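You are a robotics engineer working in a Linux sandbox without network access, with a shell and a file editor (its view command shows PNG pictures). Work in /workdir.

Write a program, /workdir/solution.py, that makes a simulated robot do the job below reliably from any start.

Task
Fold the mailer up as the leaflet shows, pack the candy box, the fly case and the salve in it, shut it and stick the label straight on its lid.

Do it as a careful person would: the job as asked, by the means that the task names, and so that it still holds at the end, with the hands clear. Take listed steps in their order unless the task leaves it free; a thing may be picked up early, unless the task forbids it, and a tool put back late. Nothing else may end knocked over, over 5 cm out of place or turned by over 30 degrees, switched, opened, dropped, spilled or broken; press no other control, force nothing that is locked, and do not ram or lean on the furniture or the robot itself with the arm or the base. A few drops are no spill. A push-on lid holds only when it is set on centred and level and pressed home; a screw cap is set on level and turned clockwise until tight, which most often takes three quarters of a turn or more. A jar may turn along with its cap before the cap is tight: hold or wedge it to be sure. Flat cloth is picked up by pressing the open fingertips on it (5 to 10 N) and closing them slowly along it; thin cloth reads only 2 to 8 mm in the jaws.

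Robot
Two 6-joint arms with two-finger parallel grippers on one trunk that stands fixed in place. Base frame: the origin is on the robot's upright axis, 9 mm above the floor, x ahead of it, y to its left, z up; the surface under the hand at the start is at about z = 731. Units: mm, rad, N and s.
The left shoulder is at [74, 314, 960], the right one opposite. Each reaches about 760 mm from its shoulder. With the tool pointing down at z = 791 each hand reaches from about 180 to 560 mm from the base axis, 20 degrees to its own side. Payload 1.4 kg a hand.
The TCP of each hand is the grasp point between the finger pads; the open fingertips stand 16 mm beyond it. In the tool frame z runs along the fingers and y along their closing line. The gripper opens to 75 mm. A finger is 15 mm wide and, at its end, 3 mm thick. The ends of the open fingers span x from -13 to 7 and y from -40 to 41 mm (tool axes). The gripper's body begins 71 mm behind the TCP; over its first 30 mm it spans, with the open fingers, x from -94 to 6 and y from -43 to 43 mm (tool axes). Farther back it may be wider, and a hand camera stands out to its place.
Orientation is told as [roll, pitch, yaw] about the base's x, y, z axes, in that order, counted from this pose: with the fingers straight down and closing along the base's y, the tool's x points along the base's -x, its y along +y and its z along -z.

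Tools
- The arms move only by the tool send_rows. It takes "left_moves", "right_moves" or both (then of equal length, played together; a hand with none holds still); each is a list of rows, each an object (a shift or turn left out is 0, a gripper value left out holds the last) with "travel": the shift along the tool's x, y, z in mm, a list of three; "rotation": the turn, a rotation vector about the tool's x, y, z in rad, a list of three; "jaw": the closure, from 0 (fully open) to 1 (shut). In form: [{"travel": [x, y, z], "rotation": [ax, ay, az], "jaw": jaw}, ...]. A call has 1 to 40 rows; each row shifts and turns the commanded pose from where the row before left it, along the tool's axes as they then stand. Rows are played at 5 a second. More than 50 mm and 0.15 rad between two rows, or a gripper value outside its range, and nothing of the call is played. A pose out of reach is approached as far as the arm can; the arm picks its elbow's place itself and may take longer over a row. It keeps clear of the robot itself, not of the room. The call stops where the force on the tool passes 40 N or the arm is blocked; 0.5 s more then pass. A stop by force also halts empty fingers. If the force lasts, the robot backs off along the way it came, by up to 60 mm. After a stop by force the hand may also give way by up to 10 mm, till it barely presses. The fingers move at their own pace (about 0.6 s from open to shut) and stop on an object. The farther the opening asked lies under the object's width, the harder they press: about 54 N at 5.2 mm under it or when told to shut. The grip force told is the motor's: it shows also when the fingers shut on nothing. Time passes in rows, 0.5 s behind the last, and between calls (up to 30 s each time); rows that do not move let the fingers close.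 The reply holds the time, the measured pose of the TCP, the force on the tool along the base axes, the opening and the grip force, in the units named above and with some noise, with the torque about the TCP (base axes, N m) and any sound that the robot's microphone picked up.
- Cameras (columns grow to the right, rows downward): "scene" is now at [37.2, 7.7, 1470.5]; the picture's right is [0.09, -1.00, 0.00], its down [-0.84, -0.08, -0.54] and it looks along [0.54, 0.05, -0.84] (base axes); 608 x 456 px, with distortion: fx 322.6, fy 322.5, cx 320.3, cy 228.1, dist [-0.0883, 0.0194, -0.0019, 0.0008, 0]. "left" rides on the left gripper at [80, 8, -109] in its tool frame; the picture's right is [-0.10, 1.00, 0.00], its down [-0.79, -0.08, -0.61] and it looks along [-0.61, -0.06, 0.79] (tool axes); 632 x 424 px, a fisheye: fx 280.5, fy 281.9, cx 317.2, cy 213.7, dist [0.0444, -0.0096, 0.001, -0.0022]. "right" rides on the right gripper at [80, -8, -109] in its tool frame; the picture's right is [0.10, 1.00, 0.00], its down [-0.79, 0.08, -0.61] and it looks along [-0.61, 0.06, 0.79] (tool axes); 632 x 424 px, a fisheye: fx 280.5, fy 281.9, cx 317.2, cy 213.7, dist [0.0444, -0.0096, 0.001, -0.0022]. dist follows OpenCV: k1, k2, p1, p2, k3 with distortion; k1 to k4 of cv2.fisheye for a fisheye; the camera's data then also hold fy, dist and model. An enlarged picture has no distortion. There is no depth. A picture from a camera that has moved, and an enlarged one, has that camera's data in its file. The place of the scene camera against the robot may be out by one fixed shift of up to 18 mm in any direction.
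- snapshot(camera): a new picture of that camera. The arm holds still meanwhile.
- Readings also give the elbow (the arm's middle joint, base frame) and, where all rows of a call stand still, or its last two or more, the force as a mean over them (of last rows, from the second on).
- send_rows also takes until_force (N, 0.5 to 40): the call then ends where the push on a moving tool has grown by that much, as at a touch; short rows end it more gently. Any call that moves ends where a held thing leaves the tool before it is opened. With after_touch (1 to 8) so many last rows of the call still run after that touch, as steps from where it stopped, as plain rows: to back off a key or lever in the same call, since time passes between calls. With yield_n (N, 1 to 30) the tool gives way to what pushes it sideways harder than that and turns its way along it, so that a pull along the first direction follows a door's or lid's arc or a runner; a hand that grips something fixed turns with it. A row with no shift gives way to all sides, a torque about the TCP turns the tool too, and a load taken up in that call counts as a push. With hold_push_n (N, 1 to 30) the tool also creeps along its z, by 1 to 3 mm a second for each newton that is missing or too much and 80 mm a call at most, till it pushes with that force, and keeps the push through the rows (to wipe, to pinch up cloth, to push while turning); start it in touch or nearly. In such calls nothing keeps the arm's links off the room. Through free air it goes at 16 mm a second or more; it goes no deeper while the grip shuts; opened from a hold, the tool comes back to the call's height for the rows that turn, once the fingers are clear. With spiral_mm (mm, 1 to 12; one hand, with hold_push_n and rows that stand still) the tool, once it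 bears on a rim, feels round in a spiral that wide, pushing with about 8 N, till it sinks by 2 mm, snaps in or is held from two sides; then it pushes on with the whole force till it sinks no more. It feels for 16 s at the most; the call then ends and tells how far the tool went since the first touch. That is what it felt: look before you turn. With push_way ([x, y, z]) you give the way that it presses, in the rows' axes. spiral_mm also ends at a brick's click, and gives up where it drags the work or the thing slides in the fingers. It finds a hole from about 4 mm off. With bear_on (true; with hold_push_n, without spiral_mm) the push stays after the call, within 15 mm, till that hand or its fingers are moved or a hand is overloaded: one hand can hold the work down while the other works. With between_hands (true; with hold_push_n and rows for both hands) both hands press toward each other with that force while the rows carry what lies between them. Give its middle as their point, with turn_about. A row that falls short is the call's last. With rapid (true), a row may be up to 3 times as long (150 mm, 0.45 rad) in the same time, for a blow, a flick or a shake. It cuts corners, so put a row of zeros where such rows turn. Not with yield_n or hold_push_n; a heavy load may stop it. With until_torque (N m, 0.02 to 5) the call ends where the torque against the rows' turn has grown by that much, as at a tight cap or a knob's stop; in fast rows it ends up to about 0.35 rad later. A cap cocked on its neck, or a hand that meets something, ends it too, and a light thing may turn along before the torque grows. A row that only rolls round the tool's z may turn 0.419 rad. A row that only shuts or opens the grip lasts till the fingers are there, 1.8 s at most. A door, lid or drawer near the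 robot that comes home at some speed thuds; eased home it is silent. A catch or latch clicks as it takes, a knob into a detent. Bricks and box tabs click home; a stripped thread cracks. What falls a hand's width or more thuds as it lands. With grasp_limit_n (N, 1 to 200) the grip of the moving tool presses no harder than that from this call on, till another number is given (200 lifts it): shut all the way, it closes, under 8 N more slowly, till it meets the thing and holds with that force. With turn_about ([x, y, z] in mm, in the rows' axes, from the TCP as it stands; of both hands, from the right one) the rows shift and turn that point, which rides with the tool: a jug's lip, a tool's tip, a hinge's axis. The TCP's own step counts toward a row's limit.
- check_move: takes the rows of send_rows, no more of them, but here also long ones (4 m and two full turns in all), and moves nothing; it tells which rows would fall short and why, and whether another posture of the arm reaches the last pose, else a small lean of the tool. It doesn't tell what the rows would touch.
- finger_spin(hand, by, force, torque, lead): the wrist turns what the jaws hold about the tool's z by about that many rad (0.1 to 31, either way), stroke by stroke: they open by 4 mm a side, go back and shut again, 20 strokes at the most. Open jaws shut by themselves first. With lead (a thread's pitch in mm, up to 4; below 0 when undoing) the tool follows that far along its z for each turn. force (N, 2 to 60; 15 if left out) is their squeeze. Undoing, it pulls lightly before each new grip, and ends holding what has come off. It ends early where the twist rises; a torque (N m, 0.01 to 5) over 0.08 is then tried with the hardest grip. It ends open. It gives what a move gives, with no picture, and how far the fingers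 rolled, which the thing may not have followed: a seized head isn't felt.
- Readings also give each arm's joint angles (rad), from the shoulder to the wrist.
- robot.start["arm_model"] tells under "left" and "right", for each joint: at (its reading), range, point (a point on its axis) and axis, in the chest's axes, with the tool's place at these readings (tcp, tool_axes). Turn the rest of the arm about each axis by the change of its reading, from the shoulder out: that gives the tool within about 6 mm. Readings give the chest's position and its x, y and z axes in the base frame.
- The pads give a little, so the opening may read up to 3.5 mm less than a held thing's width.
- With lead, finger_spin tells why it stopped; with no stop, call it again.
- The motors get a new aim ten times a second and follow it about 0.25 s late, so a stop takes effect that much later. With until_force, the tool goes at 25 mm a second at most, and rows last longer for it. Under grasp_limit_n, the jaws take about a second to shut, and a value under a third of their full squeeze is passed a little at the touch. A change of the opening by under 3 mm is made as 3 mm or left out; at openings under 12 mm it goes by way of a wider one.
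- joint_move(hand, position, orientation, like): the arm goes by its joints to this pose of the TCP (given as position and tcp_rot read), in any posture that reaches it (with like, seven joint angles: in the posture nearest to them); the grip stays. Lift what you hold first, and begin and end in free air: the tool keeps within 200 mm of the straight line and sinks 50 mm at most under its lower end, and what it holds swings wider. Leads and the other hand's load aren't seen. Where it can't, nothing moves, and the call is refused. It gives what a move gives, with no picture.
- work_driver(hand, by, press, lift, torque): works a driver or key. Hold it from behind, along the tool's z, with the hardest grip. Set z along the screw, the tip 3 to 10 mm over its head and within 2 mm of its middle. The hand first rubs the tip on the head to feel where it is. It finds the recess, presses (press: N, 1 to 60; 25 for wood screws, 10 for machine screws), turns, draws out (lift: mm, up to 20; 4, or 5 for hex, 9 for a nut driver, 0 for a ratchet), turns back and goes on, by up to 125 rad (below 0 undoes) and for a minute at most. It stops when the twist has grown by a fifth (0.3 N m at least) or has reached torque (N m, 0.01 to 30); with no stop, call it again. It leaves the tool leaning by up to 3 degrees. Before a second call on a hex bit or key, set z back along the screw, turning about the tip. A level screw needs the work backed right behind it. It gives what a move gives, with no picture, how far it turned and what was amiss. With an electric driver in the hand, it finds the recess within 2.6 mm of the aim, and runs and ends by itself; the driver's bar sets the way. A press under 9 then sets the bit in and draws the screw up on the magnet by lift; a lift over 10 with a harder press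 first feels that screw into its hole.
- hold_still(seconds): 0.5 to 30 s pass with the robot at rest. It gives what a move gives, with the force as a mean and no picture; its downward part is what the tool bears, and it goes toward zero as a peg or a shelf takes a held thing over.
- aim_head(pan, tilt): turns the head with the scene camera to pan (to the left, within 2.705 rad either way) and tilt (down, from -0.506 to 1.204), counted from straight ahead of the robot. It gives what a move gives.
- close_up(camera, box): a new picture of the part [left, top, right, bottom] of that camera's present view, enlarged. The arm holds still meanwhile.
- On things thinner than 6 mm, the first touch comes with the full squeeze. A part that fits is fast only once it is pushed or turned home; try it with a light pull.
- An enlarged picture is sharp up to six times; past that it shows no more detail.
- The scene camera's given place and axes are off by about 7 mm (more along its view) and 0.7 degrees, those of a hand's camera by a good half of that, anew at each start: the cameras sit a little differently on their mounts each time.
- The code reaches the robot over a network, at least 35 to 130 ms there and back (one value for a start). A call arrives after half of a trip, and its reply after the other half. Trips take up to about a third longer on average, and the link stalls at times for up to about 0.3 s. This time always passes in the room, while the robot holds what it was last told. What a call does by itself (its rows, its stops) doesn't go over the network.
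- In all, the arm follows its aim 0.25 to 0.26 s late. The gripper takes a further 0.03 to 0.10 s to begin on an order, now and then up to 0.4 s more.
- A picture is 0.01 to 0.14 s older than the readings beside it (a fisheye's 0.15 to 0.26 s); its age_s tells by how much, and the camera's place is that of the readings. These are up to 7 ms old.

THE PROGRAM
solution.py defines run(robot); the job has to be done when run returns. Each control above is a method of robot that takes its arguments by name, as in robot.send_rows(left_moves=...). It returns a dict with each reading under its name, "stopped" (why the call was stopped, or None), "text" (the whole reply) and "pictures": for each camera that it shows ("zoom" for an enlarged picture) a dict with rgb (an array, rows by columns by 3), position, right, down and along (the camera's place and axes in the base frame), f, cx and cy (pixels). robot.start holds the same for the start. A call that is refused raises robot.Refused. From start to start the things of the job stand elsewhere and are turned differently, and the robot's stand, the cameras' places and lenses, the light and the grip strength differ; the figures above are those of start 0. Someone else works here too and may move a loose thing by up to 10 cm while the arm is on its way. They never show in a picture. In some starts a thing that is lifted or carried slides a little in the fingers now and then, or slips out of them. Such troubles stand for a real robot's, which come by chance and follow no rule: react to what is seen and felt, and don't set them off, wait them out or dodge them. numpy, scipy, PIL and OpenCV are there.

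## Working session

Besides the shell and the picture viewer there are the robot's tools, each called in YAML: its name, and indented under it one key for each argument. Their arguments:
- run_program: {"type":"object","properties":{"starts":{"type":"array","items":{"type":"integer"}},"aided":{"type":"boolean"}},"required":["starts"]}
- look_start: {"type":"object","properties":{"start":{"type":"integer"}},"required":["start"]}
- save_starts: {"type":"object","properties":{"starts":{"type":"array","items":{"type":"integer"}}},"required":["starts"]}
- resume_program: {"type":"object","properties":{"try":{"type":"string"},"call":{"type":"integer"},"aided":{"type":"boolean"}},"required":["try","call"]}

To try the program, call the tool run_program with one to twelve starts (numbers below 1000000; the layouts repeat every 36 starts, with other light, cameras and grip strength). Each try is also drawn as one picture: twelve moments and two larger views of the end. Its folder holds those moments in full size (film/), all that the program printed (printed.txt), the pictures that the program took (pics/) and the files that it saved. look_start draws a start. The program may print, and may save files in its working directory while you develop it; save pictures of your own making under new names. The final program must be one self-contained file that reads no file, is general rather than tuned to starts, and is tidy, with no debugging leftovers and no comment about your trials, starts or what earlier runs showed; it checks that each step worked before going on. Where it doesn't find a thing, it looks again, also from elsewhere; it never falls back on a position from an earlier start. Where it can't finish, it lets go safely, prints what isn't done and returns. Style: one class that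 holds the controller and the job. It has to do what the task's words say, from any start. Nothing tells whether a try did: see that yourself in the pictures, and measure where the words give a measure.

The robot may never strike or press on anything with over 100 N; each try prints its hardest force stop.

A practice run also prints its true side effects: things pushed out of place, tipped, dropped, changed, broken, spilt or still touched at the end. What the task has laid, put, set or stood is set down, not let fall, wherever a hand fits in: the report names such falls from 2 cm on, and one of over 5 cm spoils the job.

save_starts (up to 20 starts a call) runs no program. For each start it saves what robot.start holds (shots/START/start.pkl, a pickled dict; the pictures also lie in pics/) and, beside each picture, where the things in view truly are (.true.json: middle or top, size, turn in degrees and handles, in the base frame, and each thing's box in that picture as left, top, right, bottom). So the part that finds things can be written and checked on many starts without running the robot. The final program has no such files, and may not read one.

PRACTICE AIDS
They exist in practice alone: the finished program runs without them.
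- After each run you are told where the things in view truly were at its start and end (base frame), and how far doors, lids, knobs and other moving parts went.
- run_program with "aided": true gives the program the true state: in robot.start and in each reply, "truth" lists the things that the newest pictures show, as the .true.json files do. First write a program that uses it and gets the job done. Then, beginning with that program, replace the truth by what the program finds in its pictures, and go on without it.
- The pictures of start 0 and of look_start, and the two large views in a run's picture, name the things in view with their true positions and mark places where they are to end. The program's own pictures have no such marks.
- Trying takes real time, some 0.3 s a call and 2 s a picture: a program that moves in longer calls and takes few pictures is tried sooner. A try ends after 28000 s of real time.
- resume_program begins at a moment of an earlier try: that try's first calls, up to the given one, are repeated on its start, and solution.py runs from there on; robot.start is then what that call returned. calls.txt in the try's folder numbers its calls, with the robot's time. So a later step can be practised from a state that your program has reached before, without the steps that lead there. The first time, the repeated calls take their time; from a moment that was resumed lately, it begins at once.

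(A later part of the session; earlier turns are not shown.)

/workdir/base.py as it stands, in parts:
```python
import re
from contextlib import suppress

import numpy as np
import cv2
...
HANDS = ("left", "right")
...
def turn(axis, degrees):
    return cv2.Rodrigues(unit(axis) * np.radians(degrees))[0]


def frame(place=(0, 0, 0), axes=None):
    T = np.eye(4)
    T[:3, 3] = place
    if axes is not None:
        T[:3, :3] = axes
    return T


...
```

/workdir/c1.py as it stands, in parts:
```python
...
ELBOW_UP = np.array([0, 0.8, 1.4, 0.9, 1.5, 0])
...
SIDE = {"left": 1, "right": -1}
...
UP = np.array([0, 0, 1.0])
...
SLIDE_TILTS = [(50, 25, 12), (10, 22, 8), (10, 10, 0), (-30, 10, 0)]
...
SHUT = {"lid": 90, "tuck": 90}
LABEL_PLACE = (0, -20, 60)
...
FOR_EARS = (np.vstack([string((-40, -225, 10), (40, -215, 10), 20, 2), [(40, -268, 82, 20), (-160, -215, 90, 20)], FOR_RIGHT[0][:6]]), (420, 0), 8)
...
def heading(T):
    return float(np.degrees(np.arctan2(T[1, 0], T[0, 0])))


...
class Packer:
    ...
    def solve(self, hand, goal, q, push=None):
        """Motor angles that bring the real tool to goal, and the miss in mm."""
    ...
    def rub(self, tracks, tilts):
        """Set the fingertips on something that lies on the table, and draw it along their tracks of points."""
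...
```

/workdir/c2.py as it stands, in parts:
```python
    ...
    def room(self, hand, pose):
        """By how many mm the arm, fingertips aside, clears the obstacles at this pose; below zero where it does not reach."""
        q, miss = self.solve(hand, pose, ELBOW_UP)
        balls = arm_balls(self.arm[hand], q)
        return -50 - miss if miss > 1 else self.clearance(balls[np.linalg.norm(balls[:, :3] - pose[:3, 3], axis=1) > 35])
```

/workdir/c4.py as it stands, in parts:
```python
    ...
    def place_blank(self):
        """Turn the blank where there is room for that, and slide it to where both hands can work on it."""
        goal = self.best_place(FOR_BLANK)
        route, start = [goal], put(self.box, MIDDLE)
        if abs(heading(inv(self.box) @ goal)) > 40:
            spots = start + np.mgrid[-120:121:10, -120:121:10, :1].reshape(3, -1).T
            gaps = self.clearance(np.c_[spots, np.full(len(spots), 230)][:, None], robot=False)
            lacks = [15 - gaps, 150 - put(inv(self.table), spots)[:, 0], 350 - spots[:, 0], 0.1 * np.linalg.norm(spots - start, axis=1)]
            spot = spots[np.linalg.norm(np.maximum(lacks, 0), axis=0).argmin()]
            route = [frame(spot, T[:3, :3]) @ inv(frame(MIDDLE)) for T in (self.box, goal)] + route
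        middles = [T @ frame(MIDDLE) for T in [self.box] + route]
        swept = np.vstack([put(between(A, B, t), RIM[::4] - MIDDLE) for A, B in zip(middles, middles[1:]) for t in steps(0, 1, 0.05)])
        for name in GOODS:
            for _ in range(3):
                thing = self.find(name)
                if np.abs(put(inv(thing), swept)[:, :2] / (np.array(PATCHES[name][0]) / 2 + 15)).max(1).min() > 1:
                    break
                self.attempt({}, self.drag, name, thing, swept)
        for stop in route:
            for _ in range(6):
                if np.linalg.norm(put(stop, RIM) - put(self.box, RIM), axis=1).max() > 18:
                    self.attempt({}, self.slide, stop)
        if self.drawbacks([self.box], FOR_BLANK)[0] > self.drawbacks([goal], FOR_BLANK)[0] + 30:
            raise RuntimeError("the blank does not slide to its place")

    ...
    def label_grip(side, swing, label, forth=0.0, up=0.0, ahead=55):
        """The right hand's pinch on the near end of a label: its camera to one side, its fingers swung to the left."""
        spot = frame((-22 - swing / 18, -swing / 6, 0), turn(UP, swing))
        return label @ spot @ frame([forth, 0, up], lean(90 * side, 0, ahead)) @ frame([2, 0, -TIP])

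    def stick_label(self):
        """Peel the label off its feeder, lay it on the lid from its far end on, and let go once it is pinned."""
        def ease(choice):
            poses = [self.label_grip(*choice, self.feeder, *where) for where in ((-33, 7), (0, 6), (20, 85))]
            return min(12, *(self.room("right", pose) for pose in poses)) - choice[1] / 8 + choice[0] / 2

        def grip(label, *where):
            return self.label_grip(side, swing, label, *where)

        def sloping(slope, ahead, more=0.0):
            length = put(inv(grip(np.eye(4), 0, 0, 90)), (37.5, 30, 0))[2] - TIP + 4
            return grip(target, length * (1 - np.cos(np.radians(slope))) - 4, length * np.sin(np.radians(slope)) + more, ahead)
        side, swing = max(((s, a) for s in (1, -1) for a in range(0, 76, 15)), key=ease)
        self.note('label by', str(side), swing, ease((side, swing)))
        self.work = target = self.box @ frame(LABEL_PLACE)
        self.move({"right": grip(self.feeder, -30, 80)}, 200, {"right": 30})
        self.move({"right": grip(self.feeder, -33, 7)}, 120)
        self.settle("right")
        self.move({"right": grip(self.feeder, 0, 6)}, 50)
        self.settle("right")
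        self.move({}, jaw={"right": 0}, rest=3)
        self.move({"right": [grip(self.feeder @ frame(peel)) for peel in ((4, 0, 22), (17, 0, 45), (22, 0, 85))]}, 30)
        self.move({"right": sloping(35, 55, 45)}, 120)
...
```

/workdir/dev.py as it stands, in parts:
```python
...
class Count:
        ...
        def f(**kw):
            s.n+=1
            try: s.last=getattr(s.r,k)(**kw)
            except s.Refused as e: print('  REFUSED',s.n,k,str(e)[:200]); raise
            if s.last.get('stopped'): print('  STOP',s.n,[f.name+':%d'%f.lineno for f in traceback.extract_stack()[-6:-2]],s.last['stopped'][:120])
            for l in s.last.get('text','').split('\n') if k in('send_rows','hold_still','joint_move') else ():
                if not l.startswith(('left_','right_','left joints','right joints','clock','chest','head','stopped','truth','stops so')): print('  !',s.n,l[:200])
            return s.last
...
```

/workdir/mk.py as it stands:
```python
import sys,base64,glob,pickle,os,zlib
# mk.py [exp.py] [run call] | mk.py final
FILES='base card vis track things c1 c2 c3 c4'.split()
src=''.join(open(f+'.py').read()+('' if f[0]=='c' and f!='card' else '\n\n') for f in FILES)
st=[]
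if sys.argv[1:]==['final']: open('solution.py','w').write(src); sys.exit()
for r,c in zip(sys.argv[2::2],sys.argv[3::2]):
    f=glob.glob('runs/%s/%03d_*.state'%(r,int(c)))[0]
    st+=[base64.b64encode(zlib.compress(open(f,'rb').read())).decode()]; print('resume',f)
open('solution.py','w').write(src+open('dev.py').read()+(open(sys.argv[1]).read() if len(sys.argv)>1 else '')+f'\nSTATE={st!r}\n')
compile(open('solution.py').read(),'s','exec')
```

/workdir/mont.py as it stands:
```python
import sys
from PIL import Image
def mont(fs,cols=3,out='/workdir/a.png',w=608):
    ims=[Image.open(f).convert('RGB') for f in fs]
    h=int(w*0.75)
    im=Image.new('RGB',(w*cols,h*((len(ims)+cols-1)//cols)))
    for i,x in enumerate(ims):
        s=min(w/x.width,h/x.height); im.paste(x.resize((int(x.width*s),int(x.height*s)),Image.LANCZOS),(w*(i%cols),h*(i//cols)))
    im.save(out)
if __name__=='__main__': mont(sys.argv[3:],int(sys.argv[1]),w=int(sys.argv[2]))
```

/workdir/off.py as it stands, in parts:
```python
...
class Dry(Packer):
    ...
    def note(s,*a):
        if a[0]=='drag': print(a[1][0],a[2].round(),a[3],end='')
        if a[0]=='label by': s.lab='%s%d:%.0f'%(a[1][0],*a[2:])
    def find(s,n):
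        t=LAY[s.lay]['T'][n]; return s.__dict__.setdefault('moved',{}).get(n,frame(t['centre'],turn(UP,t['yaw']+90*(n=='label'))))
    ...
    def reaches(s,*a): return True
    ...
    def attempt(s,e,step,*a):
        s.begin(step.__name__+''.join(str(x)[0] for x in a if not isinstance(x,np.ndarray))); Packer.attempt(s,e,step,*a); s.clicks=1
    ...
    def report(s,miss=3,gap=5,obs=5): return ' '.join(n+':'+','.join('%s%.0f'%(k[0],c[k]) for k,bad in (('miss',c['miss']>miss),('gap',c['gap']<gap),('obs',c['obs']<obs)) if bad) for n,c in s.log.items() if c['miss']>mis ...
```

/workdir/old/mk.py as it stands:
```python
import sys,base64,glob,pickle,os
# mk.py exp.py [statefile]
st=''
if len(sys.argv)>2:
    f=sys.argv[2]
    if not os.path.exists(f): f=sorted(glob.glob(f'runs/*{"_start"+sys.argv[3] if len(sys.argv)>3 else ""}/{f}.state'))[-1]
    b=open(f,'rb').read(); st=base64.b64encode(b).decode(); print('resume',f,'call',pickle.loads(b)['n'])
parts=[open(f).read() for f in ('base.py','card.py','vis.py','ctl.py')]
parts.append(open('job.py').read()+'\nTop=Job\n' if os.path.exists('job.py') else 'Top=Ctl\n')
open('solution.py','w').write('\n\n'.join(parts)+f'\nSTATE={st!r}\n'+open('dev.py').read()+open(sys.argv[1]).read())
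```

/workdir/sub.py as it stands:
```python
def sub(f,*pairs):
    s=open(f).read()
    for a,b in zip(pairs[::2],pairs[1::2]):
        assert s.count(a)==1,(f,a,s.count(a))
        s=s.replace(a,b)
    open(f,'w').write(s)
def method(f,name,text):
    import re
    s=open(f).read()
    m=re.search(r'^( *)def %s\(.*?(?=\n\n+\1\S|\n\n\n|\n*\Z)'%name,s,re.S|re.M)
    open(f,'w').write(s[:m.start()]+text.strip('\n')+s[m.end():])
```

```bash
cd /workdir; grep -v '^ *$' runs/085_start1/printed.txt | cut -c1-200; rm -f a.png; python3 mont.py 4 450 runs/085_start1/film/0[2-9]*
```

```text
22.203479766845703 -12.711677374530453 {'name': 'label', 'centre': [383.0, -327.0, 824.0], 'size': [60.0, 75.0, 0.0], 'yaw': -67.0, 'tilt': 0, 'foot_top_z': [824.0, 825.0]}
  # label by -1 15 9.625
733 stick 15 x-head 37.1 slope 0.2 ([383.0, -327.0, 824.0], 23.0, 0)
734 stick 16 x-head 37.0 slope 0.2 ([383.0, -327.0, 824.0], 23.0, 0)
735 stick 17 x-head 36.9 slope 0.2 ([383.0, -327.0, 824.0], 23.0, 0)
736 stick 17 x-head 37.3 slope -0.0 ([383.0, -327.0, 824.0], 23.0, 0)
737 stick 18 x-head 37.4 slope 0.4 ([383.0, -327.0, 824.0], 23.0, 0)
738 stick 19 x-head 37.0 slope 0.0 ([383.0, -327.0, 824.0], 23.0, 0)
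739 stick 19 x-head 37.1 slope -0.7 ([383.0, -327.0, 824.0], 23.0, 0)
740 stick 20 x-head 36.1 slope 1.2 ([385.0, -325.0, 833.0], 25.0, 3)
741 stick 21 x-head 37.3 slope -0.1 ([398.0, -316.0, 892.0], 28.0, 39)
742 stick 22 x-head 10.1 slope -3.5 ([433.0, 39.0, 880.0], 0.0, 35)
744 stick 24 x-head 10.0 slope -3.9 ([431.0, 37.0, 841.0], 0.0, 35)
745 stick 25 x-head 10.1 slope -4.2 ([431.0, 36.0, 839.0], 0.0, 36)
746 stick 25 x-head 10.1 slope -3.9 ([431.0, 37.0, 840.0], 0.0, 35)
747 stick 25 x-head 10.1 slope -4.0 ([431.0, 38.0, 841.0], 0.0, 35)
748 stick 25 x-head 10.1 slope -3.6 ([432.0, 39.0, 843.0], 0.0, 35)
749 stick 26 x-head 5.4 slope -2.2 ([422.0, 36.0, 814.0], -5.0, 7)
752 stick 29 x-head 4.9 slope -2.1 ([422.0, 36.0, 812.0], -5.0, 3)
753 stick 30 x-head 9.8 slope -4.0 ([421.0, 36.0, 809.0], -5.0, 3)
754 stick 31 x-head 13.3 slope -4.6 ([421.0, 36.0, 809.0], -5.0, 3)
756 withd 5 x-head -90.0 slope 0.4 ([421.0, 36.0, 809.0], -5.0, 3)
[757 stick_label] 1307s | err 1,-1,-0.7 at 415,56,-14
EXC AttributeError("Can't get local object 'exp.<locals>.p'") [('exp', 1775), ('attempt', 1739), ('attempt', 1067), ('survey', 1736), ('save', 1713)]
```

View /workdir/a.png

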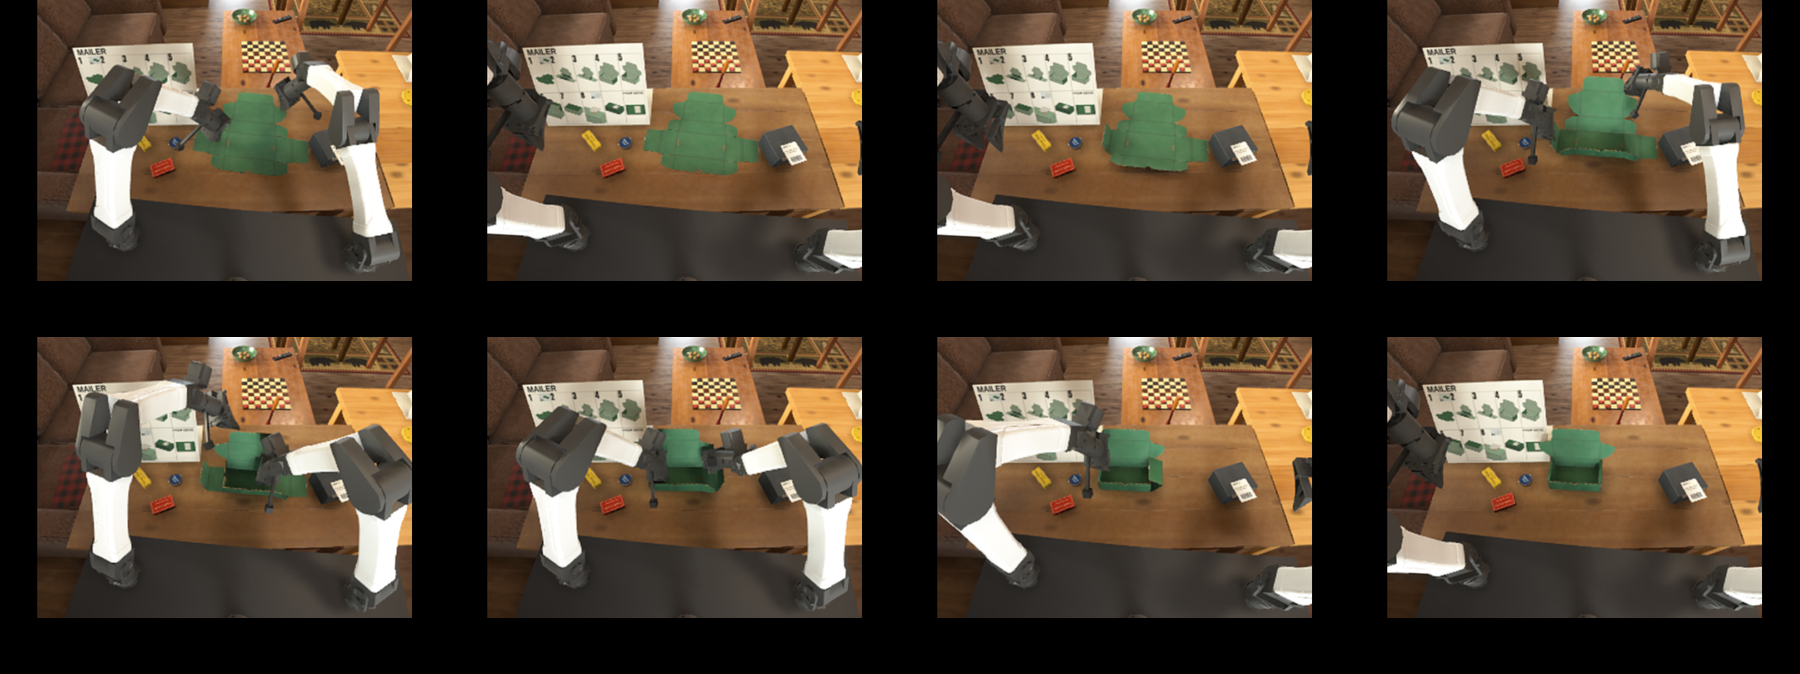

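```bash
cd /workdir && cat > t.py <<'E'
exec(open('off.py').read())
def lidmiss(j,side,swing,y,h,ahead=55):
    g=j.label_grip(side,swing,frame([425,y,741],turn(UP,h))@frame(LABEL_PLACE),6,35,ahead); q,m=j.solve('right',g,ELBOW_UP); return m*57/30,q
j=Dry(lay=0); print(j.arm['right']['range'].T)
for side in (1,-1):
  for y in (20,130):
    print(side,y,[round(lidmiss(j,side,0,y,h)[0]) for h in range(-30,91,15)],[round(lidmiss(j,side,0,y,h,67)[0]) for h in range(-30,91,15)],lidmiss(j,side,0,y,0)[1])
for s in range(36):
    j=Dry(lay=s); f=lambda side,sw:round(min(20,*(j.room('right',j.label_grip(side,sw,j.feeder,*w)) for w in ((-33,7),(0,6),(20,85)))))
    if f(1,0)<12: print(s,j.feeder[:2,3],round(heading(j.feeder)),[[f(side,sw) for sw in range(-30,76,15)] for side in (1,-1)])
E
python3 t.py
```

```text
[[-2.6 -1.5  0.5 -1.5  0.  -2.1]
 [ 3.   2.1  3.1  1.5  3.1  2.1]]
1 20 [0, 0, 0, 0, 0, 0, 0, 2, 15] [0, 0, 0, 0, 0, 0, 0, 0, 8] [ 1.   0.6  2.  -0.1  2.4 -0.8]
1 130 [13, 0, 0, 0, 0, 0, 0, 0, 6] [13, 0, 0, 0, 0, 0, 0, 0, 0] [ 1.2  0.9  1.3  0.3  2.4 -0.7]
-1 20 [32, 20, 6, 0, 0, 0, 0, 0, 0] [22, 12, 1, 0, 0, 0, 0, 0, 0] [ 0.9  0.4  2.4 -0.5  2.2  2.1]
-1 130 [35, 25, 12, 0, 0, 0, 0, 0, 0] [25, 16, 6, 0, 0, 0, 0, 0, 0] [ 1.   0.7  2.  -0.3  2.3  2.1]
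0 [ 427. -286.] 22 [[12, 2, 2, -55, -63, -71, -83, -68], [-51, 10, 20, 17, 16, 16, 16, 16]]
1 [ 383. -327.] 23 [[-54, -55, -54, -87, -70, -99, -111, -54], [-54, -30, 19, 17, 16, 16, 16, -53]]
2 [ 338. -286.] 24 [[-54, -59, -57, -62, -188, -125, -120, -52], [-59, -55, -28, 14, 14, 16, 16, 16]]
5 [ 475. -306.] 31 [[16, 16, -52, -60, -67, -71, -76, -59], [20, 20, 20, 17, 16, 16, -53, -88]]
11 [ 627. -377.] 41 [[16, 16, -58, -64, -69, -73, -101, -123], [20, 20, 20, -52, -59, -67, -74, -81]]
12 [ 237. -380.] 0 [[-58, -63, -63, -69, -76, -83, -257, -214], [-62, -55, -58, -44, -28, -15, 5, 16]]
18 [ 260. -344.] 0 [[-52, -59, -63, -65, -70, -77, -226, -191], [-70, -62, -54, -53, -41, -19, 1, 1]]
20 [ 371. -239.] 13 [[12, -26, -56, -57, -57, -89, -82, -102], [-56, -58, -55, -6, 9, 16, 16, 16]]
22 [ 275. -318.] 11 [[-53, -60, -62, -64, -70, -209, -227, -253], [-64, -58, -52, -44, -18, 0, 12, 12]]
23 [ 599. -354.] 51 [[16, -55, -62, -67, -71, -72, -89, -104], [20, 20, 20, -53, -61, -68, -89, -100]]
24 [ 425. -437.] 12 [[13, 0, -53, -61, -68, -72, -77, -85], [4, 20, 20, 17, 16, 16, -52, -57]]
```

```bash
cd /workdir && cat > /tmp/p.py <<'E'
from sub import *
sub('c4.py','-22 - swing / 18','-22 - abs(swing) / 18',
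'''    def stick_label(self):
''','''    def plan_label(self):
        """The side and swing of a pinch that the wrist can make at both ends, and by how much the mailer has to be turned for it."""
        def ease(side, swing, angle):
            lid = self.box @ frame(axes=turn(UP, angle - 3)) @ frame(LABEL_PLACE)
            places = (self.feeder, -33, 7), (self.feeder, 0, 6), (self.feeder, 20, 85), (lid, 6, 35)
            room = min(12, *(self.room("right", self.label_grip(side, swing, *place)) for place in places))
            return room + side / 2 - abs(swing) / 8 - angle / 3
        return max(product((1, -1), range(-30, 76, 15), (0, 10, 20, 30)), key=lambda choice: ease(*choice))

    def turn_box(self, angle):
        """Turn the shut mailer with a fingertip on each side."""
        self.work = self.box @ frame(60 * UP)
        tracks = {h: np.array([turn(UP, t * angle * SIDE[h]) @ (0, 80, 0) for t in (0, 0.1, 0.5, 1)]) for h in HANDS}
        self.rub(tracks, dict.fromkeys(HANDS, SLIDE_TILTS[0]))
        self.box = self.box @ frame(axes=turn(UP, angle))

    def stick_label(self, side, swing):
''','''        def ease(choice):
            poses = [self.label_grip(*choice, self.feeder, *where) for where in ((-33, 7), (0, 6), (20, 85))]
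            return min(12, *(self.room("right", pose) for pose in poses)) - choice[1] / 8 + choice[0] / 2

''','','(37.5, 30, 0)','(37.5, np.sign(swing) * 30, 0)',
'''        side, swing = max(((s, a) for s in (1, -1) for a in range(0, 76, 15)), key=ease)
        self.note('label by', str(side), swing, ease((side, swing)))
''','',
'''        for _ in range(3):
            self.feeder = self.find("label")
            self.attempt(SHUT, self.stick_label)
''','''        for count in range(6):
            self.feeder = self.find("label")
            side, swing, angle = self.plan_label()
            self.note('label by', str(side), swing, angle)
            if angle and count < 3:
                self.attempt(SHUT, self.turn_box, angle)
                continue
            self.attempt(SHUT, self.stick_label, side, swing)
''')
sub('base.py','from contextlib import suppress\n','from contextlib import suppress\nfrom itertools import product\n')
E
PYTHONPATH=. python3 /tmp/p.py; cat > t.py <<'E'
exec(open('off.py').read())
for s in (0,1,2,5,11,12,18,20,22,23,24):
    print(s,[Dry(425,y,h,lay=s).plan_label() for y,h in ((40,3),(100,0),(60,-13))])
j=Dry(425,60,0,lay=23); j.folds.update(SHUT); j.attempt({},j.turn_box,20); j.attempt({},j.stick_label,1,-30); print(j.report())
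E
python3 t.py; python3 mk.py
```

```text
0 [(-1, 15, 0), (-1, 15, 0), (-1, 30, 0)]
1 [(-1, 15, 0), (-1, 15, 0), (-1, 30, 0)]
2 [(-1, 15, 0), (-1, 15, 0), (-1, 30, 0)]
5 [(1, -15, 0), (1, -15, 0), (1, -15, 0)]
11 [(1, -30, 0), (1, -30, 10), (1, -30, 20)]
12 [(-1, 75, 0), (-1, 75, 0), (-1, 75, 0)]
18 [(-1, 60, 0), (-1, 60, 0), (-1, 60, 0)]
20 [(-1, 45, 0), (-1, 45, 0), (-1, 45, 0)]
22 [(-1, 60, 0), (-1, 60, 0), (-1, 60, 0)]
23 [(1, -30, 0), (1, -30, 10), (1, -30, 20)]
24 [(-1, 15, 0), (-1, 15, 0), (-1, 30, 0)]
stick_label1-:g-17,o-1
```

```bash
cd /workdir && cat > t.py <<'E'
exec(open('off.py').read())
for dab in ((90,45,5),(90,45,-10),(90,55,-10)):
  DAB_TILT=dab
  for c in ((1,0),(1,-15),(1,-30),(-1,0),(-1,15),(-1,30)):
    j=Dry(425,60,3,lay=23); j.folds.update(SHUT); j.attempt({},j.stick_label,*c); l=list(j.log.values())[0]; print(c,round(l['gap']),round(l['miss']),end=' | ')
  print()
E
python3 t.py
```

```text
(1, 0) 23 23 | (1, -15) -4 10 | (1, -30) -26 0 | (-1, 0) 24 11 | (-1, 15) 25 8 | (-1, 30) 25 23 | 
(1, 0) 23 23 | (1, -15) -4 10 | (1, -30) -26 0 | (-1, 0) 28 11 | (-1, 15) 29 8 | (-1, 30) 29 23 | 
(1, 0) 23 23 | (1, -15) -4 10 | (1, -30) -26 0 | (-1, 0) 28 10 | (-1, 15) 29 8 | (-1, 30) 30 23 | 
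```

```bash
cd /workdir && cat > /tmp/p.py <<'E'
from sub import *
sub('c4.py','-22 - abs(swing) / 18','-22 - swing / 18','(37.5, np.sign(swing) * 30, 0)','(37.5, 30, 0)','abs(swing) / 8','swing / 8','range(-30, 76, 15)','range(0, 76, 15)')
E
PYTHONPATH=. python3 /tmp/p.py; cat > t.py <<'E'
exec(open('off.py').read())
for s in (5,11,23):
    print(s,[Dry(425,y,h,lay=s).plan_label() for y,h in ((40,3),(100,0),(60,-13))])
E
python3 t.py; python3 mk.py
```

```text
5 [(-1, 15, 0), (-1, 15, 0), (-1, 30, 0)]
11 [(-1, 0, 10), (-1, 0, 20), (-1, 0, 30)]
23 [(-1, 0, 10), (-1, 0, 20), (-1, 0, 30)]
```

run_program:
  starts: [5,12,20,26,28,23,11,0,2,18,24,3]
  aided: true

```text
start 5: the program ran to its end; ended at 8 s after 40 calls; force stops 0; side effects: none; picture: runs/086_start5/film.png
truly, at the start (base frame, mm): mailer middle [421.0, 7.0, 744.0], turned 82.0 degrees; candy box middle [473.0, 353.0, 751.0], turned 178.0 degrees; mailer inside top [417.0, 8.0, 745.0], turned 82.0 degrees; fly case middle [376.0, 476.0, 751.0], turned 159.0 degrees; salve middle [400.0, 273.0, 751.0], turned -21.0 degrees; label middle [475.0, -306.0, 818.0], turned -59.0 degrees; mailer right back ear middle [357.0, 129.0, 744.0], turned to 0.0 degrees (shut 90.0, open 0.0); mailer right lid wing middle [276.0, 131.0, 744.0], turned to 0.0 degrees (shut 90.0, open 0.0); mailer right inner wall middle [446.0, 192.0, 744.0], turned to -0.0 degrees (shut 90.0, open 0.0); mailer right wall top middle [442.0, 161.0, 744.0], turned to -0.0 degrees (shut 90.0, open 0.0); mailer right outer wall middle [437.0, 129.0, 744.0], turned to -0.0 degrees (shut 90.0, open 0.0); mailer lid middle [263.0, 29.0, 744.0], turned to -0.0 degrees (shut 90.0, open 0.0); mailer back wall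 middle [341.0, 18.0, 744.0], turned to -0.0 degrees (shut 90.0, open 0.0); label feeder middle [514.0, -282.0, 780.0], turned -59.0 degrees; mailer right front ear middle [514.0, 108.0, 744.0], turned to -0.0 degrees (shut 90.0, open 0.0); mailer tuck flap middle [188.0, 39.0, 744.0], turned to -0.0 degrees (shut 90.0, open 0.0)
truly, at the end (base frame, mm): mailer middle [421.0, 7.0, 744.0], turned 82.0 degrees; candy box middle [473.0, 353.0, 751.0], turned 178.0 degrees; mailer inside top [417.0, 8.0, 745.0], turned 82.0 degrees; fly case middle [376.0, 476.0, 751.0], turned 159.0 degrees; salve middle [400.0, 273.0, 751.0], turned -21.0 degrees; label middle [475.0, -306.0, 818.0], turned -59.0 degrees; mailer left inner wall middle [395.0, -177.0, 744.0], turned to -0.0 degrees (shut 90.0, open 0.0); label feeder middle [514.0, -282.0, 780.0], turned -59.0 degrees; mailer right lid wing middle [276.0, 131.0, 744.0], turned to 0.0 degrees (shut 90.0, open 0.0); mailer right inner wall middle [446.0, 192.0, 744.0], turned to -0.0 degrees (shut 90.0, open 0.0); mailer right back ear middle [357.0, 129.0, 744.0], turned to 0.0 degrees (shut 90.0, open 0.0); mailer left wall top middle [400.0, -146.0, 744.0], turned to -0.0 degrees (shut 90.0, open 0.0); mailer right wall top middle [442.0, 161.0, 744.0], turned to -0.0 degrees (shut 90.0, open 0.0); mailer left back ear middle [327.0, -93.0, 744.0], turned to 0.0 degrees (shut 90.0, open 0.0); mailer left lid wing middle [248.0, -73.0, 744.0], turned to 0.0 degrees (shut 90.0, open 0.0); mailer left outer wall middle [404.0, -114.0, 744.0], turned to -0.0 degrees (shut 90.0, open 0.0)
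truly, parts that move: mailer right back ear turns from 90 (shut) to 0 (open) degrees: 0 at the start, 0 to 0 on the way, 0 at the end; mailer right lid wing turns from 90 (shut) to 0 (open) degrees: 0 at the start, 0 to 0 on the way, 0 at the end; mailer right inner wall turns from 90 (shut) to 0 (open) degrees: -0 at the start, -0 to -0 on the way, -0 at the end; mailer right wall top turns from 90 (shut) to 0 (open) degrees: -0 at the start, -0 to -0 on the way, -0 at the end; mailer right outer wall turns from 90 (shut) to 0 (open) degrees: -0 at the start, -0 to -0 on the way, -0 at the end; mailer lid turns from 90 (shut) to 0 (open) degrees: -0 at the start, -0 to -0 on the way, -0 at the end; mailer back wall turns from 90 (shut) to 0 (open) degrees: -0 at the start, -0 to -0 on the way, -0 at the end; mailer right front ear turns from 90 (shut) to 0 (open) degrees: -0 at the start, -0 to -0 on the way, -0 at the end

start 12: the program ran to its end; ended at 6 s after 8 calls; force stops 0; side effects: none; picture: runs/086_start12/film.png
truly, at the start (base frame, mm): mailer middle [359.0, -144.0, 743.0], turned 32.0 degrees; candy box middle [579.0, 344.0, 750.0], turned 101.0 degrees; mailer inside top [356.0, -140.0, 745.0], turned 32.0 degrees; fly case middle [452.0, 378.0, 750.0], turned 75.0 degrees; salve middle [391.0, 224.0, 750.0], turned 124.0 degrees; label middle [237.0, -380.0, 817.0], turned -90.0 degrees; mailer back wall middle [316.0, -75.0, 743.0], turned to -0.0 degrees (shut 90.0, open 0.0); mailer left back ear middle [221.0, -137.0, 743.0], turned to 0.0 degrees (shut 90.0, open 0.0); mailer left outer wall middle [255.0, -209.0, 743.0], turned to -0.0 degrees (shut 90.0, open 0.0); mailer front wall middle [401.0, -211.0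, 743.0], turned to 0.0 degrees (shut 90.0, open 0.0); mailer left wall top middle [228.0, -226.0, 743.0], turned to -0.0 degrees (shut 90.0, open 0.0); mailer lid middle [274.0, -9.0, 743.0], turned to -0.0 degrees (shut 90.0, open 0.0); mailer left front ear middle [306.0, -270.0, 743.0], turned to -0.0 degrees (shut 90.0, open 0.0); mailer left lid wing middle [186.0, -63.0, 743.0], turned to 0.0 degrees (shut 90.0, open 0.0); mailer right back ear middle [412.0, -17.0, 743.0], turned to 0.0 degrees (shut 90.0, open 0.0); mailer right outer wall middle [462.0, -78.0, 743.0], turned to -0.0 degrees (shut 90.0, open 0.0)
truly, at the end (base frame, mm): mailer middle [359.0, -144.0, 743.0], turned 32.0 degrees; candy box middle [579.0, 344.0, 750.0], turned 101.0 degrees; mailer inside top [356.0, -140.0, 745.0], turned 32.0 degrees; fly case middle [452.0, 378.0, 750.0], turned 75.0 degrees; salve middle [391.0, 224.0, 750.0], turned 124.0 degrees; label middle [237.0, -380.0, 817.0], turned -90.0 degrees; label feeder middle [282.0, -380.0, 779.0], turned -90.0 degrees; mailer left front ear middle [306.0, -270.0, 743.0], turned to -0.0 degrees (shut 90.0, open 0.0); mailer left inner wall middle [201.0, -243.0, 743.0], turned to -0.0 degrees (shut 90.0, open 0.0); mailer left wall top middle [228.0, -226.0, 743.0], turned to -0.0 degrees (shut 90.0, open 0.0); mailer left outer wall middle [255.0, -209.0, 743.0], turned to -0.0 degrees (shut 90.0, open 0.0); mailer front wall middle [401.0, -211.0, 743.0], turned to 0.0 degrees (shut 90.0, open 0.0); mailer left back ear middle [221.0, -137.0, 743.0], turned to 0.0 degrees (shut 90.0, open 0.0); mailer back wall middle [316.0, -75.0, 743.0], turned to -0.0 degrees (shut 90.0, open 0.0); mailer left lid wing middle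 [186.0, -63.0, 743.0], turned to 0.0 degrees (shut 90.0, open 0.0); mailer tuck flap middle [234.0, 55.0, 743.0], turned to -0.0 degrees (shut 90.0, open 0.0)
truly, parts that move: mailer back wall turns from 90 (shut) to 0 (open) degrees: -0 at the start, -0 to -0 on the way, -0 at the end; mailer left back ear turns from 90 (shut) to 0 (open) degrees: 0 at the start, 0 to 0 on the way, 0 at the end; mailer left outer wall turns from 90 (shut) to 0 (open) degrees: -0 at the start, -0 to -0 on the way, -0 at the end; mailer front wall turns from 90 (shut) to 0 (open) degrees: 0 at the start, 0 to 0 on the way, 0 at the end; mailer left wall top turns from 90 (shut) to 0 (open) degrees: -0 at the start, -0 to -0 on the way, -0 at the end; mailer lid turns from 90 (shut) to 0 (open) degrees: -0 at the start, -0 to -0 on the way, -0 at the end; mailer left front ear turns from 90 (shut) to 0 (open) degrees: -0 at the start, -0 to -0 on the way, -0 at the end; mailer left lid wing turns from 90 (shut) to 0 (open) degrees: 0 at the start, 0 to 0 on the way, 0 at the end

start 20: the program ran to its end; ended at 9 s after 33 calls; force stops 0; side effects: none; picture: runs/086_start20/film.png
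truly, at the start (base frame, mm): mailer middle [445.0, 122.0, 733.0], turned 171.0 degrees; candy box middle [382.0, 320.0, 740.0], turned 157.0 degrees; mailer inside top [444.0, 118.0, 734.0], turned 171.0 degrees; fly case middle [289.0, 389.0, 740.0], turned -84.0 degrees; salve middle [212.0, 439.0, 740.0], turned -88.0 degrees; label middle [371.0, -239.0, 806.0], turned -77.0 degrees; label feeder middle [416.0, -229.0, 769.0], turned -77.0 degrees; mailer right front ear middle [345.0, 217.0, 733.0], turned to -0.0 degrees (shut 90.0, open 0.0); mailer leaflet middle [544.0, 514.0, 864.0], turned -83.0 degrees; mailer front wall middle [457.0, 202.0, 733.0], turned to 0.0 degrees (shut 90.0, open 0.0); mailer right outer wall middle [323.0, 141.0, 733.0], turned to -0.0 degrees (shut 90.0, open 0.0); mailer right wall top middle [291.0, 146.0, 733.0], turned to -0.0 degrees (shut 90.0, open 0.0); mailer right inner wall middle [260.0, 150.0, 733.0], turned to -0.0 degrees (shut 90.0, open 0.0); mailer tuck flap middle [409.0, -110.0, 733.0], turned to -0.0 degrees (shut 90.0, open 0.0); mailer left front ear middle [568.0, 183.0, 733.0], turned to -0.0 degrees (shut 90.0, open 0.0); mailer right back ear middle [322.0, 61.0, 733.0], turned to 0.0 degrees (shut 90.0, open 0.0)
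truly, at the end (base frame, mm): mailer middle [445.0, 122.0, 733.0], turned 171.0 degrees; candy box middle [382.0, 320.0, 740.0], turned 157.0 degrees; mailer inside top [444.0, 118.0, 734.0], turned 171.0 degrees; fly case middle [289.0, 389.0, 740.0], turned -84.0 degrees; salve middle [212.0, 439.0, 740.0], turned -88.0 degrees; label middle [371.0, -239.0, 806.0], turned -77.0 degrees; mailer right front ear middle [345.0, 217.0, 733.0], turned to -0.0 degrees (shut 90.0, open 0.0); label feeder middle [416.0, -229.0, 769.0], turned -77.0 degrees; mailer right inner wall middle [260.0, 150.0, 733.0], turned to -0.0 degrees (shut 90.0, open 0.0); mailer leaflet middle [544.0, 514.0, 864.0], turned -83.0 degrees; mailer right wall top middle [291.0, 146.0, 733.0], turned to -0.0 degrees (shut 90.0, open 0.0); mailer right outer wall middle [323.0, 141.0, 733.0], turned to -0.0 degrees (shut 90.0, open 0.0); mailer front wall middle [457.0, 202.0, 733.0], turned to 0.0 degrees (shut 90.0, open 0.0); mailer tuck flap middle [409.0, -110.0, 733.0], turned to -0.0 degrees (shut 90.0, open 0.0); mailer right back ear middle [322.0, 61.0, 733.0], turned to 0.0 degrees (shut 90.0, open 0.0)
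truly, parts that move: mailer right front ear turns from 90 (shut) to 0 (open) degrees: -0 at the start, -0 to -0 on the way, -0 at the end; mailer front wall turns from 90 (shut) to 0 (open) degrees: 0 at the start, 0 to 0 on the way, 0 at the end; mailer right outer wall turns from 90 (shut) to 0 (open) degrees: -0 at the start, -0 to -0 on the way, -0 at the end; mailer right wall top turns from 90 (shut) to 0 (open) degrees: -0 at the start, -0 to -0 on the way, -0 at the end; mailer right inner wall turns from 90 (shut) to 0 (open) degrees: -0 at the start, -0 to -0 on the way, -0 at the end; mailer tuck flap turns from 90 (shut) to 0 (open) degrees: -0 at the start, -0 to -0 on the way, -0 at the end; mailer left front ear turns from 90 (shut) to 0 (open) degrees: -0 at the start, -0 to -0 on the way, -0 at the end; mailer right back ear turns from 90 (shut) to 0 (open) degrees: 0 at the start, 0 to 0 on the way, 0 at the end

start 26: the program ran to its end; ended at 7 s after 32 calls; force stops 0; side effects: none; picture: runs/086_start26/film.png
truly, at the start (base frame, mm): mailer middle [377.0, 163.0, 733.0], turned -93.0 degrees; candy box middle [338.0, 628.0, 740.0], turned 91.0 degrees; mailer inside top [381.0, 163.0, 734.0], turned -93.0 degrees; fly case middle [291.0, 487.0, 740.0], turned -102.0 degrees; salve middle [197.0, 473.0, 740.0], turned -144.0 degrees; label middle [434.0, -160.0, 807.0], turned -63.0 degrees; mailer left inner wall middle [387.0, 349.0, 733.0], turned to -0.0 degrees (shut 90.0, open 0.0); mailer left wall top middle [385.0, 318.0, 733.0], turned to -0.0 degrees (shut 90.0, open 0.0); mailer left outer wall middle [384.0, 285.0, 733.0], turned to -0.0 degrees (shut 90.0, open 0.0); mailer left front ear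 middle [304.0, 279.0, 733.0], turned to -0.0 degrees (shut 90.0, open 0.0); mailer left back ear middle [462.0, 271.0, 733.0], turned to 0.0 degrees (shut 90.0, open 0.0); label feeder middle [475.0, -139.0, 769.0], turned -63.0 degrees; mailer front wall middle [297.0, 167.0, 733.0], turned to 0.0 degrees (shut 90.0, open 0.0); mailer left lid wing middle [542.0, 257.0, 733.0], turned to 0.0 degrees (shut 90.0, open 0.0); mailer back wall middle [457.0, 158.0, 733.0], turned to -0.0 degrees (shut 90.0, open 0.0); mailer leaflet middle [534.0, 611.0, 864.0], turned -81.0 degrees
truly, at the end (base frame, mm): mailer middle [377.0, 163.0, 733.0], turned -93.0 degrees; candy box middle [338.0, 628.0, 740.0], turned 91.0 degrees; mailer inside top [381.0, 163.0, 734.0], turned -93.0 degrees; fly case middle [291.0, 487.0, 740.0], turned -102.0 degrees; salve middle [197.0, 473.0, 740.0], turned -144.0 degrees; label middle [434.0, -160.0, 807.0], turned -63.0 degrees; mailer left front ear middle [304.0, 279.0, 733.0], turned to -0.0 degrees (shut 90.0, open 0.0); mailer left inner wall middle [387.0, 349.0, 733.0], turned to -0.0 degrees (shut 90.0, open 0.0); mailer left wall top middle [385.0, 318.0, 733.0], turned to -0.0 degrees (shut 90.0, open 0.0); mailer left outer wall middle [384.0, 285.0, 733.0], turned to -0.0 degrees (shut 90.0, open 0.0); mailer front wall middle [297.0, 167.0, 733.0], turned to 0.0 degrees (shut 90.0, open 0.0); mailer left back ear middle [462.0, 271.0, 733.0], turned to 0.0 degrees (shut 90.0, open 0.0); mailer leaflet middle [534.0, 611.0, 864.0], turned -81.0 degrees; mailer back wall middle [457.0, 158.0, 733.0], turned to -0.0 degrees (shut 90.0, open 0.0); label feeder middle [475.0, -139.0, 769.0], turned -63.0 degrees; mailer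 left lid wing middle [542.0, 257.0, 733.0], turned to 0.0 degrees (shut 90.0, open 0.0)
truly, parts that move: mailer left inner wall turns from 90 (shut) to 0 (open) degrees: -0 at the start, -0 to -0 on the way, -0 at the end; mailer left wall top turns from 90 (shut) to 0 (open) degrees: -0 at the start, -0 to -0 on the way, -0 at the end; mailer left outer wall turns from 90 (shut) to 0 (open) degrees: -0 at the start, -0 to -0 on the way, -0 at the end; mailer left front ear turns from 90 (shut) to 0 (open) degrees: -0 at the start, -0 to -0 on the way, -0 at the end; mailer left back ear turns from 90 (shut) to 0 (open) degrees: 0 at the start, 0 to 0 on the way, 0 at the end; mailer front wall turns from 90 (shut) to 0 (open) degrees: 0 at the start, 0 to 0 on the way, 0 at the end; mailer left lid wing turns from 90 (shut) to 0 (open) degrees: 0 at the start, 0 to 0 on the way, 0 at the end; mailer back wall turns from 90 (shut) to 0 (open) degrees: -0 at the start, -0 to -0 on the way, -0 at the end

start 28: the program ran to its end; ended at 6 s after 38 calls; force stops 0; side effects: none; picture: runs/086_start28/film.png
truly, at the start (base frame, mm): mailer middle [503.0, 26.0, 737.0], turned 27.0 degrees; candy box middle [338.0, 345.0, 744.0], turned -98.0 degrees; mailer inside top [501.0, 30.0, 739.0], turned 27.0 degrees; fly case middle [410.0, 492.0, 744.0], turned 44.0 degrees; salve middle [227.0, 289.0, 744.0], turned -144.0 degrees; label middle [399.0, -206.0, 811.0], turned -120.0 degrees; mailer tuck flap middle [396.0, 235.0, 737.0], turned to -0.0 degrees (shut 90.0, open 0.0); label feeder middle [438.0, -229.0, 773.0], turned -120.0 degrees; mailer lid middle [430.0, 168.0, 737.0], turned to -0.0 degrees (shut 90.0, open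 0.0); mailer leaflet middle [593.0, 488.0, 868.0], turned -89.0 degrees; mailer right lid wing middle [522.0, 215.0, 737.0], turned to 0.0 degrees (shut 90.0, open 0.0); mailer left lid wing middle [338.0, 122.0, 737.0], turned to 0.0 degrees (shut 90.0, open 0.0); mailer back wall middle [466.0, 98.0, 737.0], turned to -0.0 degrees (shut 90.0, open 0.0); mailer right back ear middle [567.0, 148.0, 737.0], turned to 0.0 degrees (shut 90.0, open 0.0); mailer left back ear middle [366.0, 45.0, 737.0], turned to 0.0 degrees (shut 90.0, open 0.0); mailer left front ear middle [438.0, -95.0, 737.0], turned to -0.0 degrees (shut 90.0, open 0.0)
truly, at the end (base frame, mm): mailer middle [503.0, 26.0, 737.0], turned 27.0 degrees; candy box middle [338.0, 345.0, 744.0], turned -98.0 degrees; mailer inside top [501.0, 30.0, 739.0], turned 27.0 degrees; fly case middle [410.0, 492.0, 744.0], turned 44.0 degrees; salve middle [227.0, 289.0, 744.0], turned -144.0 degrees; label middle [399.0, -206.0, 811.0], turned -120.0 degrees; label feeder middle [438.0, -229.0, 773.0], turned -120.0 degrees; mailer tuck flap middle [396.0, 235.0, 737.0], turned to -0.0 degrees (shut 90.0, open 0.0); mailer left lid wing middle [338.0, 122.0, 737.0], turned to 0.0 degrees (shut 90.0, open 0.0); mailer leaflet middle [593.0, 488.0, 868.0], turned -89.0 degrees; mailer lid middle [430.0, 168.0, 737.0], turned to -0.0 degrees (shut 90.0, open 0.0); mailer right lid wing middle [522.0, 215.0, 737.0], turned to 0.0 degrees (shut 90.0, open 0.0); mailer left inner wall middle [337.0, -59.0, 737.0], turned to -0.0 degrees (shut 90.0, open 0.0); mailer left front ear middle [438.0, -95.0, 737.0], turned to -0.0 degrees (shut 90.0, open 0.0)
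truly, parts that move: mailer tuck flap turns from 90 (shut) to 0 (open) degrees: -0 at the start, -0 to -0 on the way, -0 at the end; mailer lid turns from 90 (shut) to 0 (open) degrees: -0 at the start, -0 to -0 on the way, -0 at the end; mailer right lid wing turns from 90 (shut) to 0 (open) degrees: 0 at the start, 0 to 0 on the way, 0 at the end; mailer left lid wing turns from 90 (shut) to 0 (open) degrees: 0 at the start, 0 to 0 on the way, 0 at the end; mailer back wall turns from 90 (shut) to 0 (open) degrees: -0 at the start, -0 to -0 on the way, -0 at the end; mailer right back ear turns from 90 (shut) to 0 (open) degrees: 0 at the start, 0 to 0 on the way, 0 at the end; mailer left back ear turns from 90 (shut) to 0 (open) degrees: 0 at the start, 0 to 0 on the way, 0 at the end; mailer left front ear turns from 90 (shut) to 0 (open) degrees: -0 at the start, -0 to -0 on the way, -0 at the end

start 23: the program ran to its end; ended at 10 s after 74 calls; force stops 0; side effects: none; picture: runs/086_start23/film.png
truly, at the start (base frame, mm): mailer middle [459.0, -22.0, 748.0], turned -72.0 degrees; candy box middle [525.0, 254.0, 755.0], turned 19.0 degrees; mailer inside top [463.0, -21.0, 750.0], turned -72.0 degrees; fly case middle [348.0, 304.0, 755.0], turned 93.0 degrees; salve middle [494.0, 386.0, 755.0], turned 110.0 degrees; label middle [599.0, -354.0, 822.0], turned -39.0 degrees; mailer front wall middle [383.0, -47.0, 748.0], turned to 0.0 degrees (shut 90.0, open 0.0); mailer left front ear middle [349.0, 60.0, 748.0], turned to -0.0 degrees (shut 90.0, open 0.0); mailer right front ear middle [419.0, -154.0, 748.0], turned to -0.0 degrees (shut 90.0, open 0.0); mailer left outer wall middle [421.0, 94.0, 748.0], turned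 to -0.0 degrees (shut 90.0, open 0.0); mailer right outer wall middle [497.0, -139.0, 748.0], turned to -0.0 degrees (shut 90.0, open 0.0); mailer left wall top middle [411.0, 125.0, 748.0], turned to -0.0 degrees (shut 90.0, open 0.0); mailer right wall top middle [507.0, -169.0, 748.0], turned to -0.0 degrees (shut 90.0, open 0.0); mailer left inner wall middle [401.0, 155.0, 748.0], turned to -0.0 degrees (shut 90.0, open 0.0); mailer back wall middle [536.0, 3.0, 748.0], turned to -0.0 degrees (shut 90.0, open 0.0); mailer right inner wall middle [517.0, -199.0, 748.0], turned to -0.0 degrees (shut 90.0, open 0.0)
truly, at the end (base frame, mm): mailer middle [459.0, -22.0, 748.0], turned -72.0 degrees; candy box middle [525.0, 254.0, 755.0], turned 19.0 degrees; mailer inside top [463.0, -21.0, 750.0], turned -72.0 degrees; fly case middle [348.0, 304.0, 755.0], turned 93.0 degrees; salve middle [494.0, 386.0, 755.0], turned 110.0 degrees; label middle [599.0, -354.0, 822.0], turned -39.0 degrees; mailer left inner wall middle [401.0, 155.0, 748.0], turned to -0.0 degrees (shut 90.0, open 0.0); mailer right front ear middle [419.0, -154.0, 748.0], turned to -0.0 degrees (shut 90.0, open 0.0); mailer left wall top middle [411.0, 125.0, 748.0], turned to -0.0 degrees (shut 90.0, open 0.0); mailer right inner wall middle [517.0, -199.0, 748.0], turned to -0.0 degrees (shut 90.0, open 0.0); mailer right wall top middle [507.0, -169.0, 748.0], turned to -0.0 degrees (shut 90.0, open 0.0); mailer left outer wall middle [421.0, 94.0, 748.0], turned to -0.0 degrees (shut 90.0, open 0.0); mailer left front ear middle [349.0, 60.0, 748.0], turned to -0.0 degrees (shut 90.0, open 0.0); mailer right outer wall middle [497.0, -139.0, 748.0], turned to -0.0 degrees (shut 90.0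, open 0.0); mailer front wall middle [383.0, -47.0, 748.0], turned to 0.0 degrees (shut 90.0, open 0.0); label feeder middle [627.0, -318.0, 784.0], turned -39.0 degrees
truly, parts that move: mailer front wall turns from 90 (shut) to 0 (open) degrees: 0 at the start, 0 to 0 on the way, 0 at the end; mailer left front ear turns from 90 (shut) to 0 (open) degrees: -0 at the start, -0 to -0 on the way, -0 at the end; mailer right front ear turns from 90 (shut) to 0 (open) degrees: -0 at the start, -0 to -0 on the way, -0 at the end; mailer left outer wall turns from 90 (shut) to 0 (open) degrees: -0 at the start, -0 to -0 on the way, -0 at the end; mailer right outer wall turns from 90 (shut) to 0 (open) degrees: -0 at the start, -0 to -0 on the way, -0 at the end; mailer left wall top turns from 90 (shut) to 0 (open) degrees: -0 at the start, -0 to -0 on the way, -0 at the end; mailer right wall top turns from 90 (shut) to 0 (open) degrees: -0 at the start, -0 to -0 on the way, -0 at the end; mailer left inner wall turns from 90 (shut) to 0 (open) degrees: -0 at the start, -0 to -0 on the way, -0 at the end

start 11: the program ran to its end; ended at 11 s after 63 calls; force stops 0; side effects: none; picture: runs/086_start11/film.png
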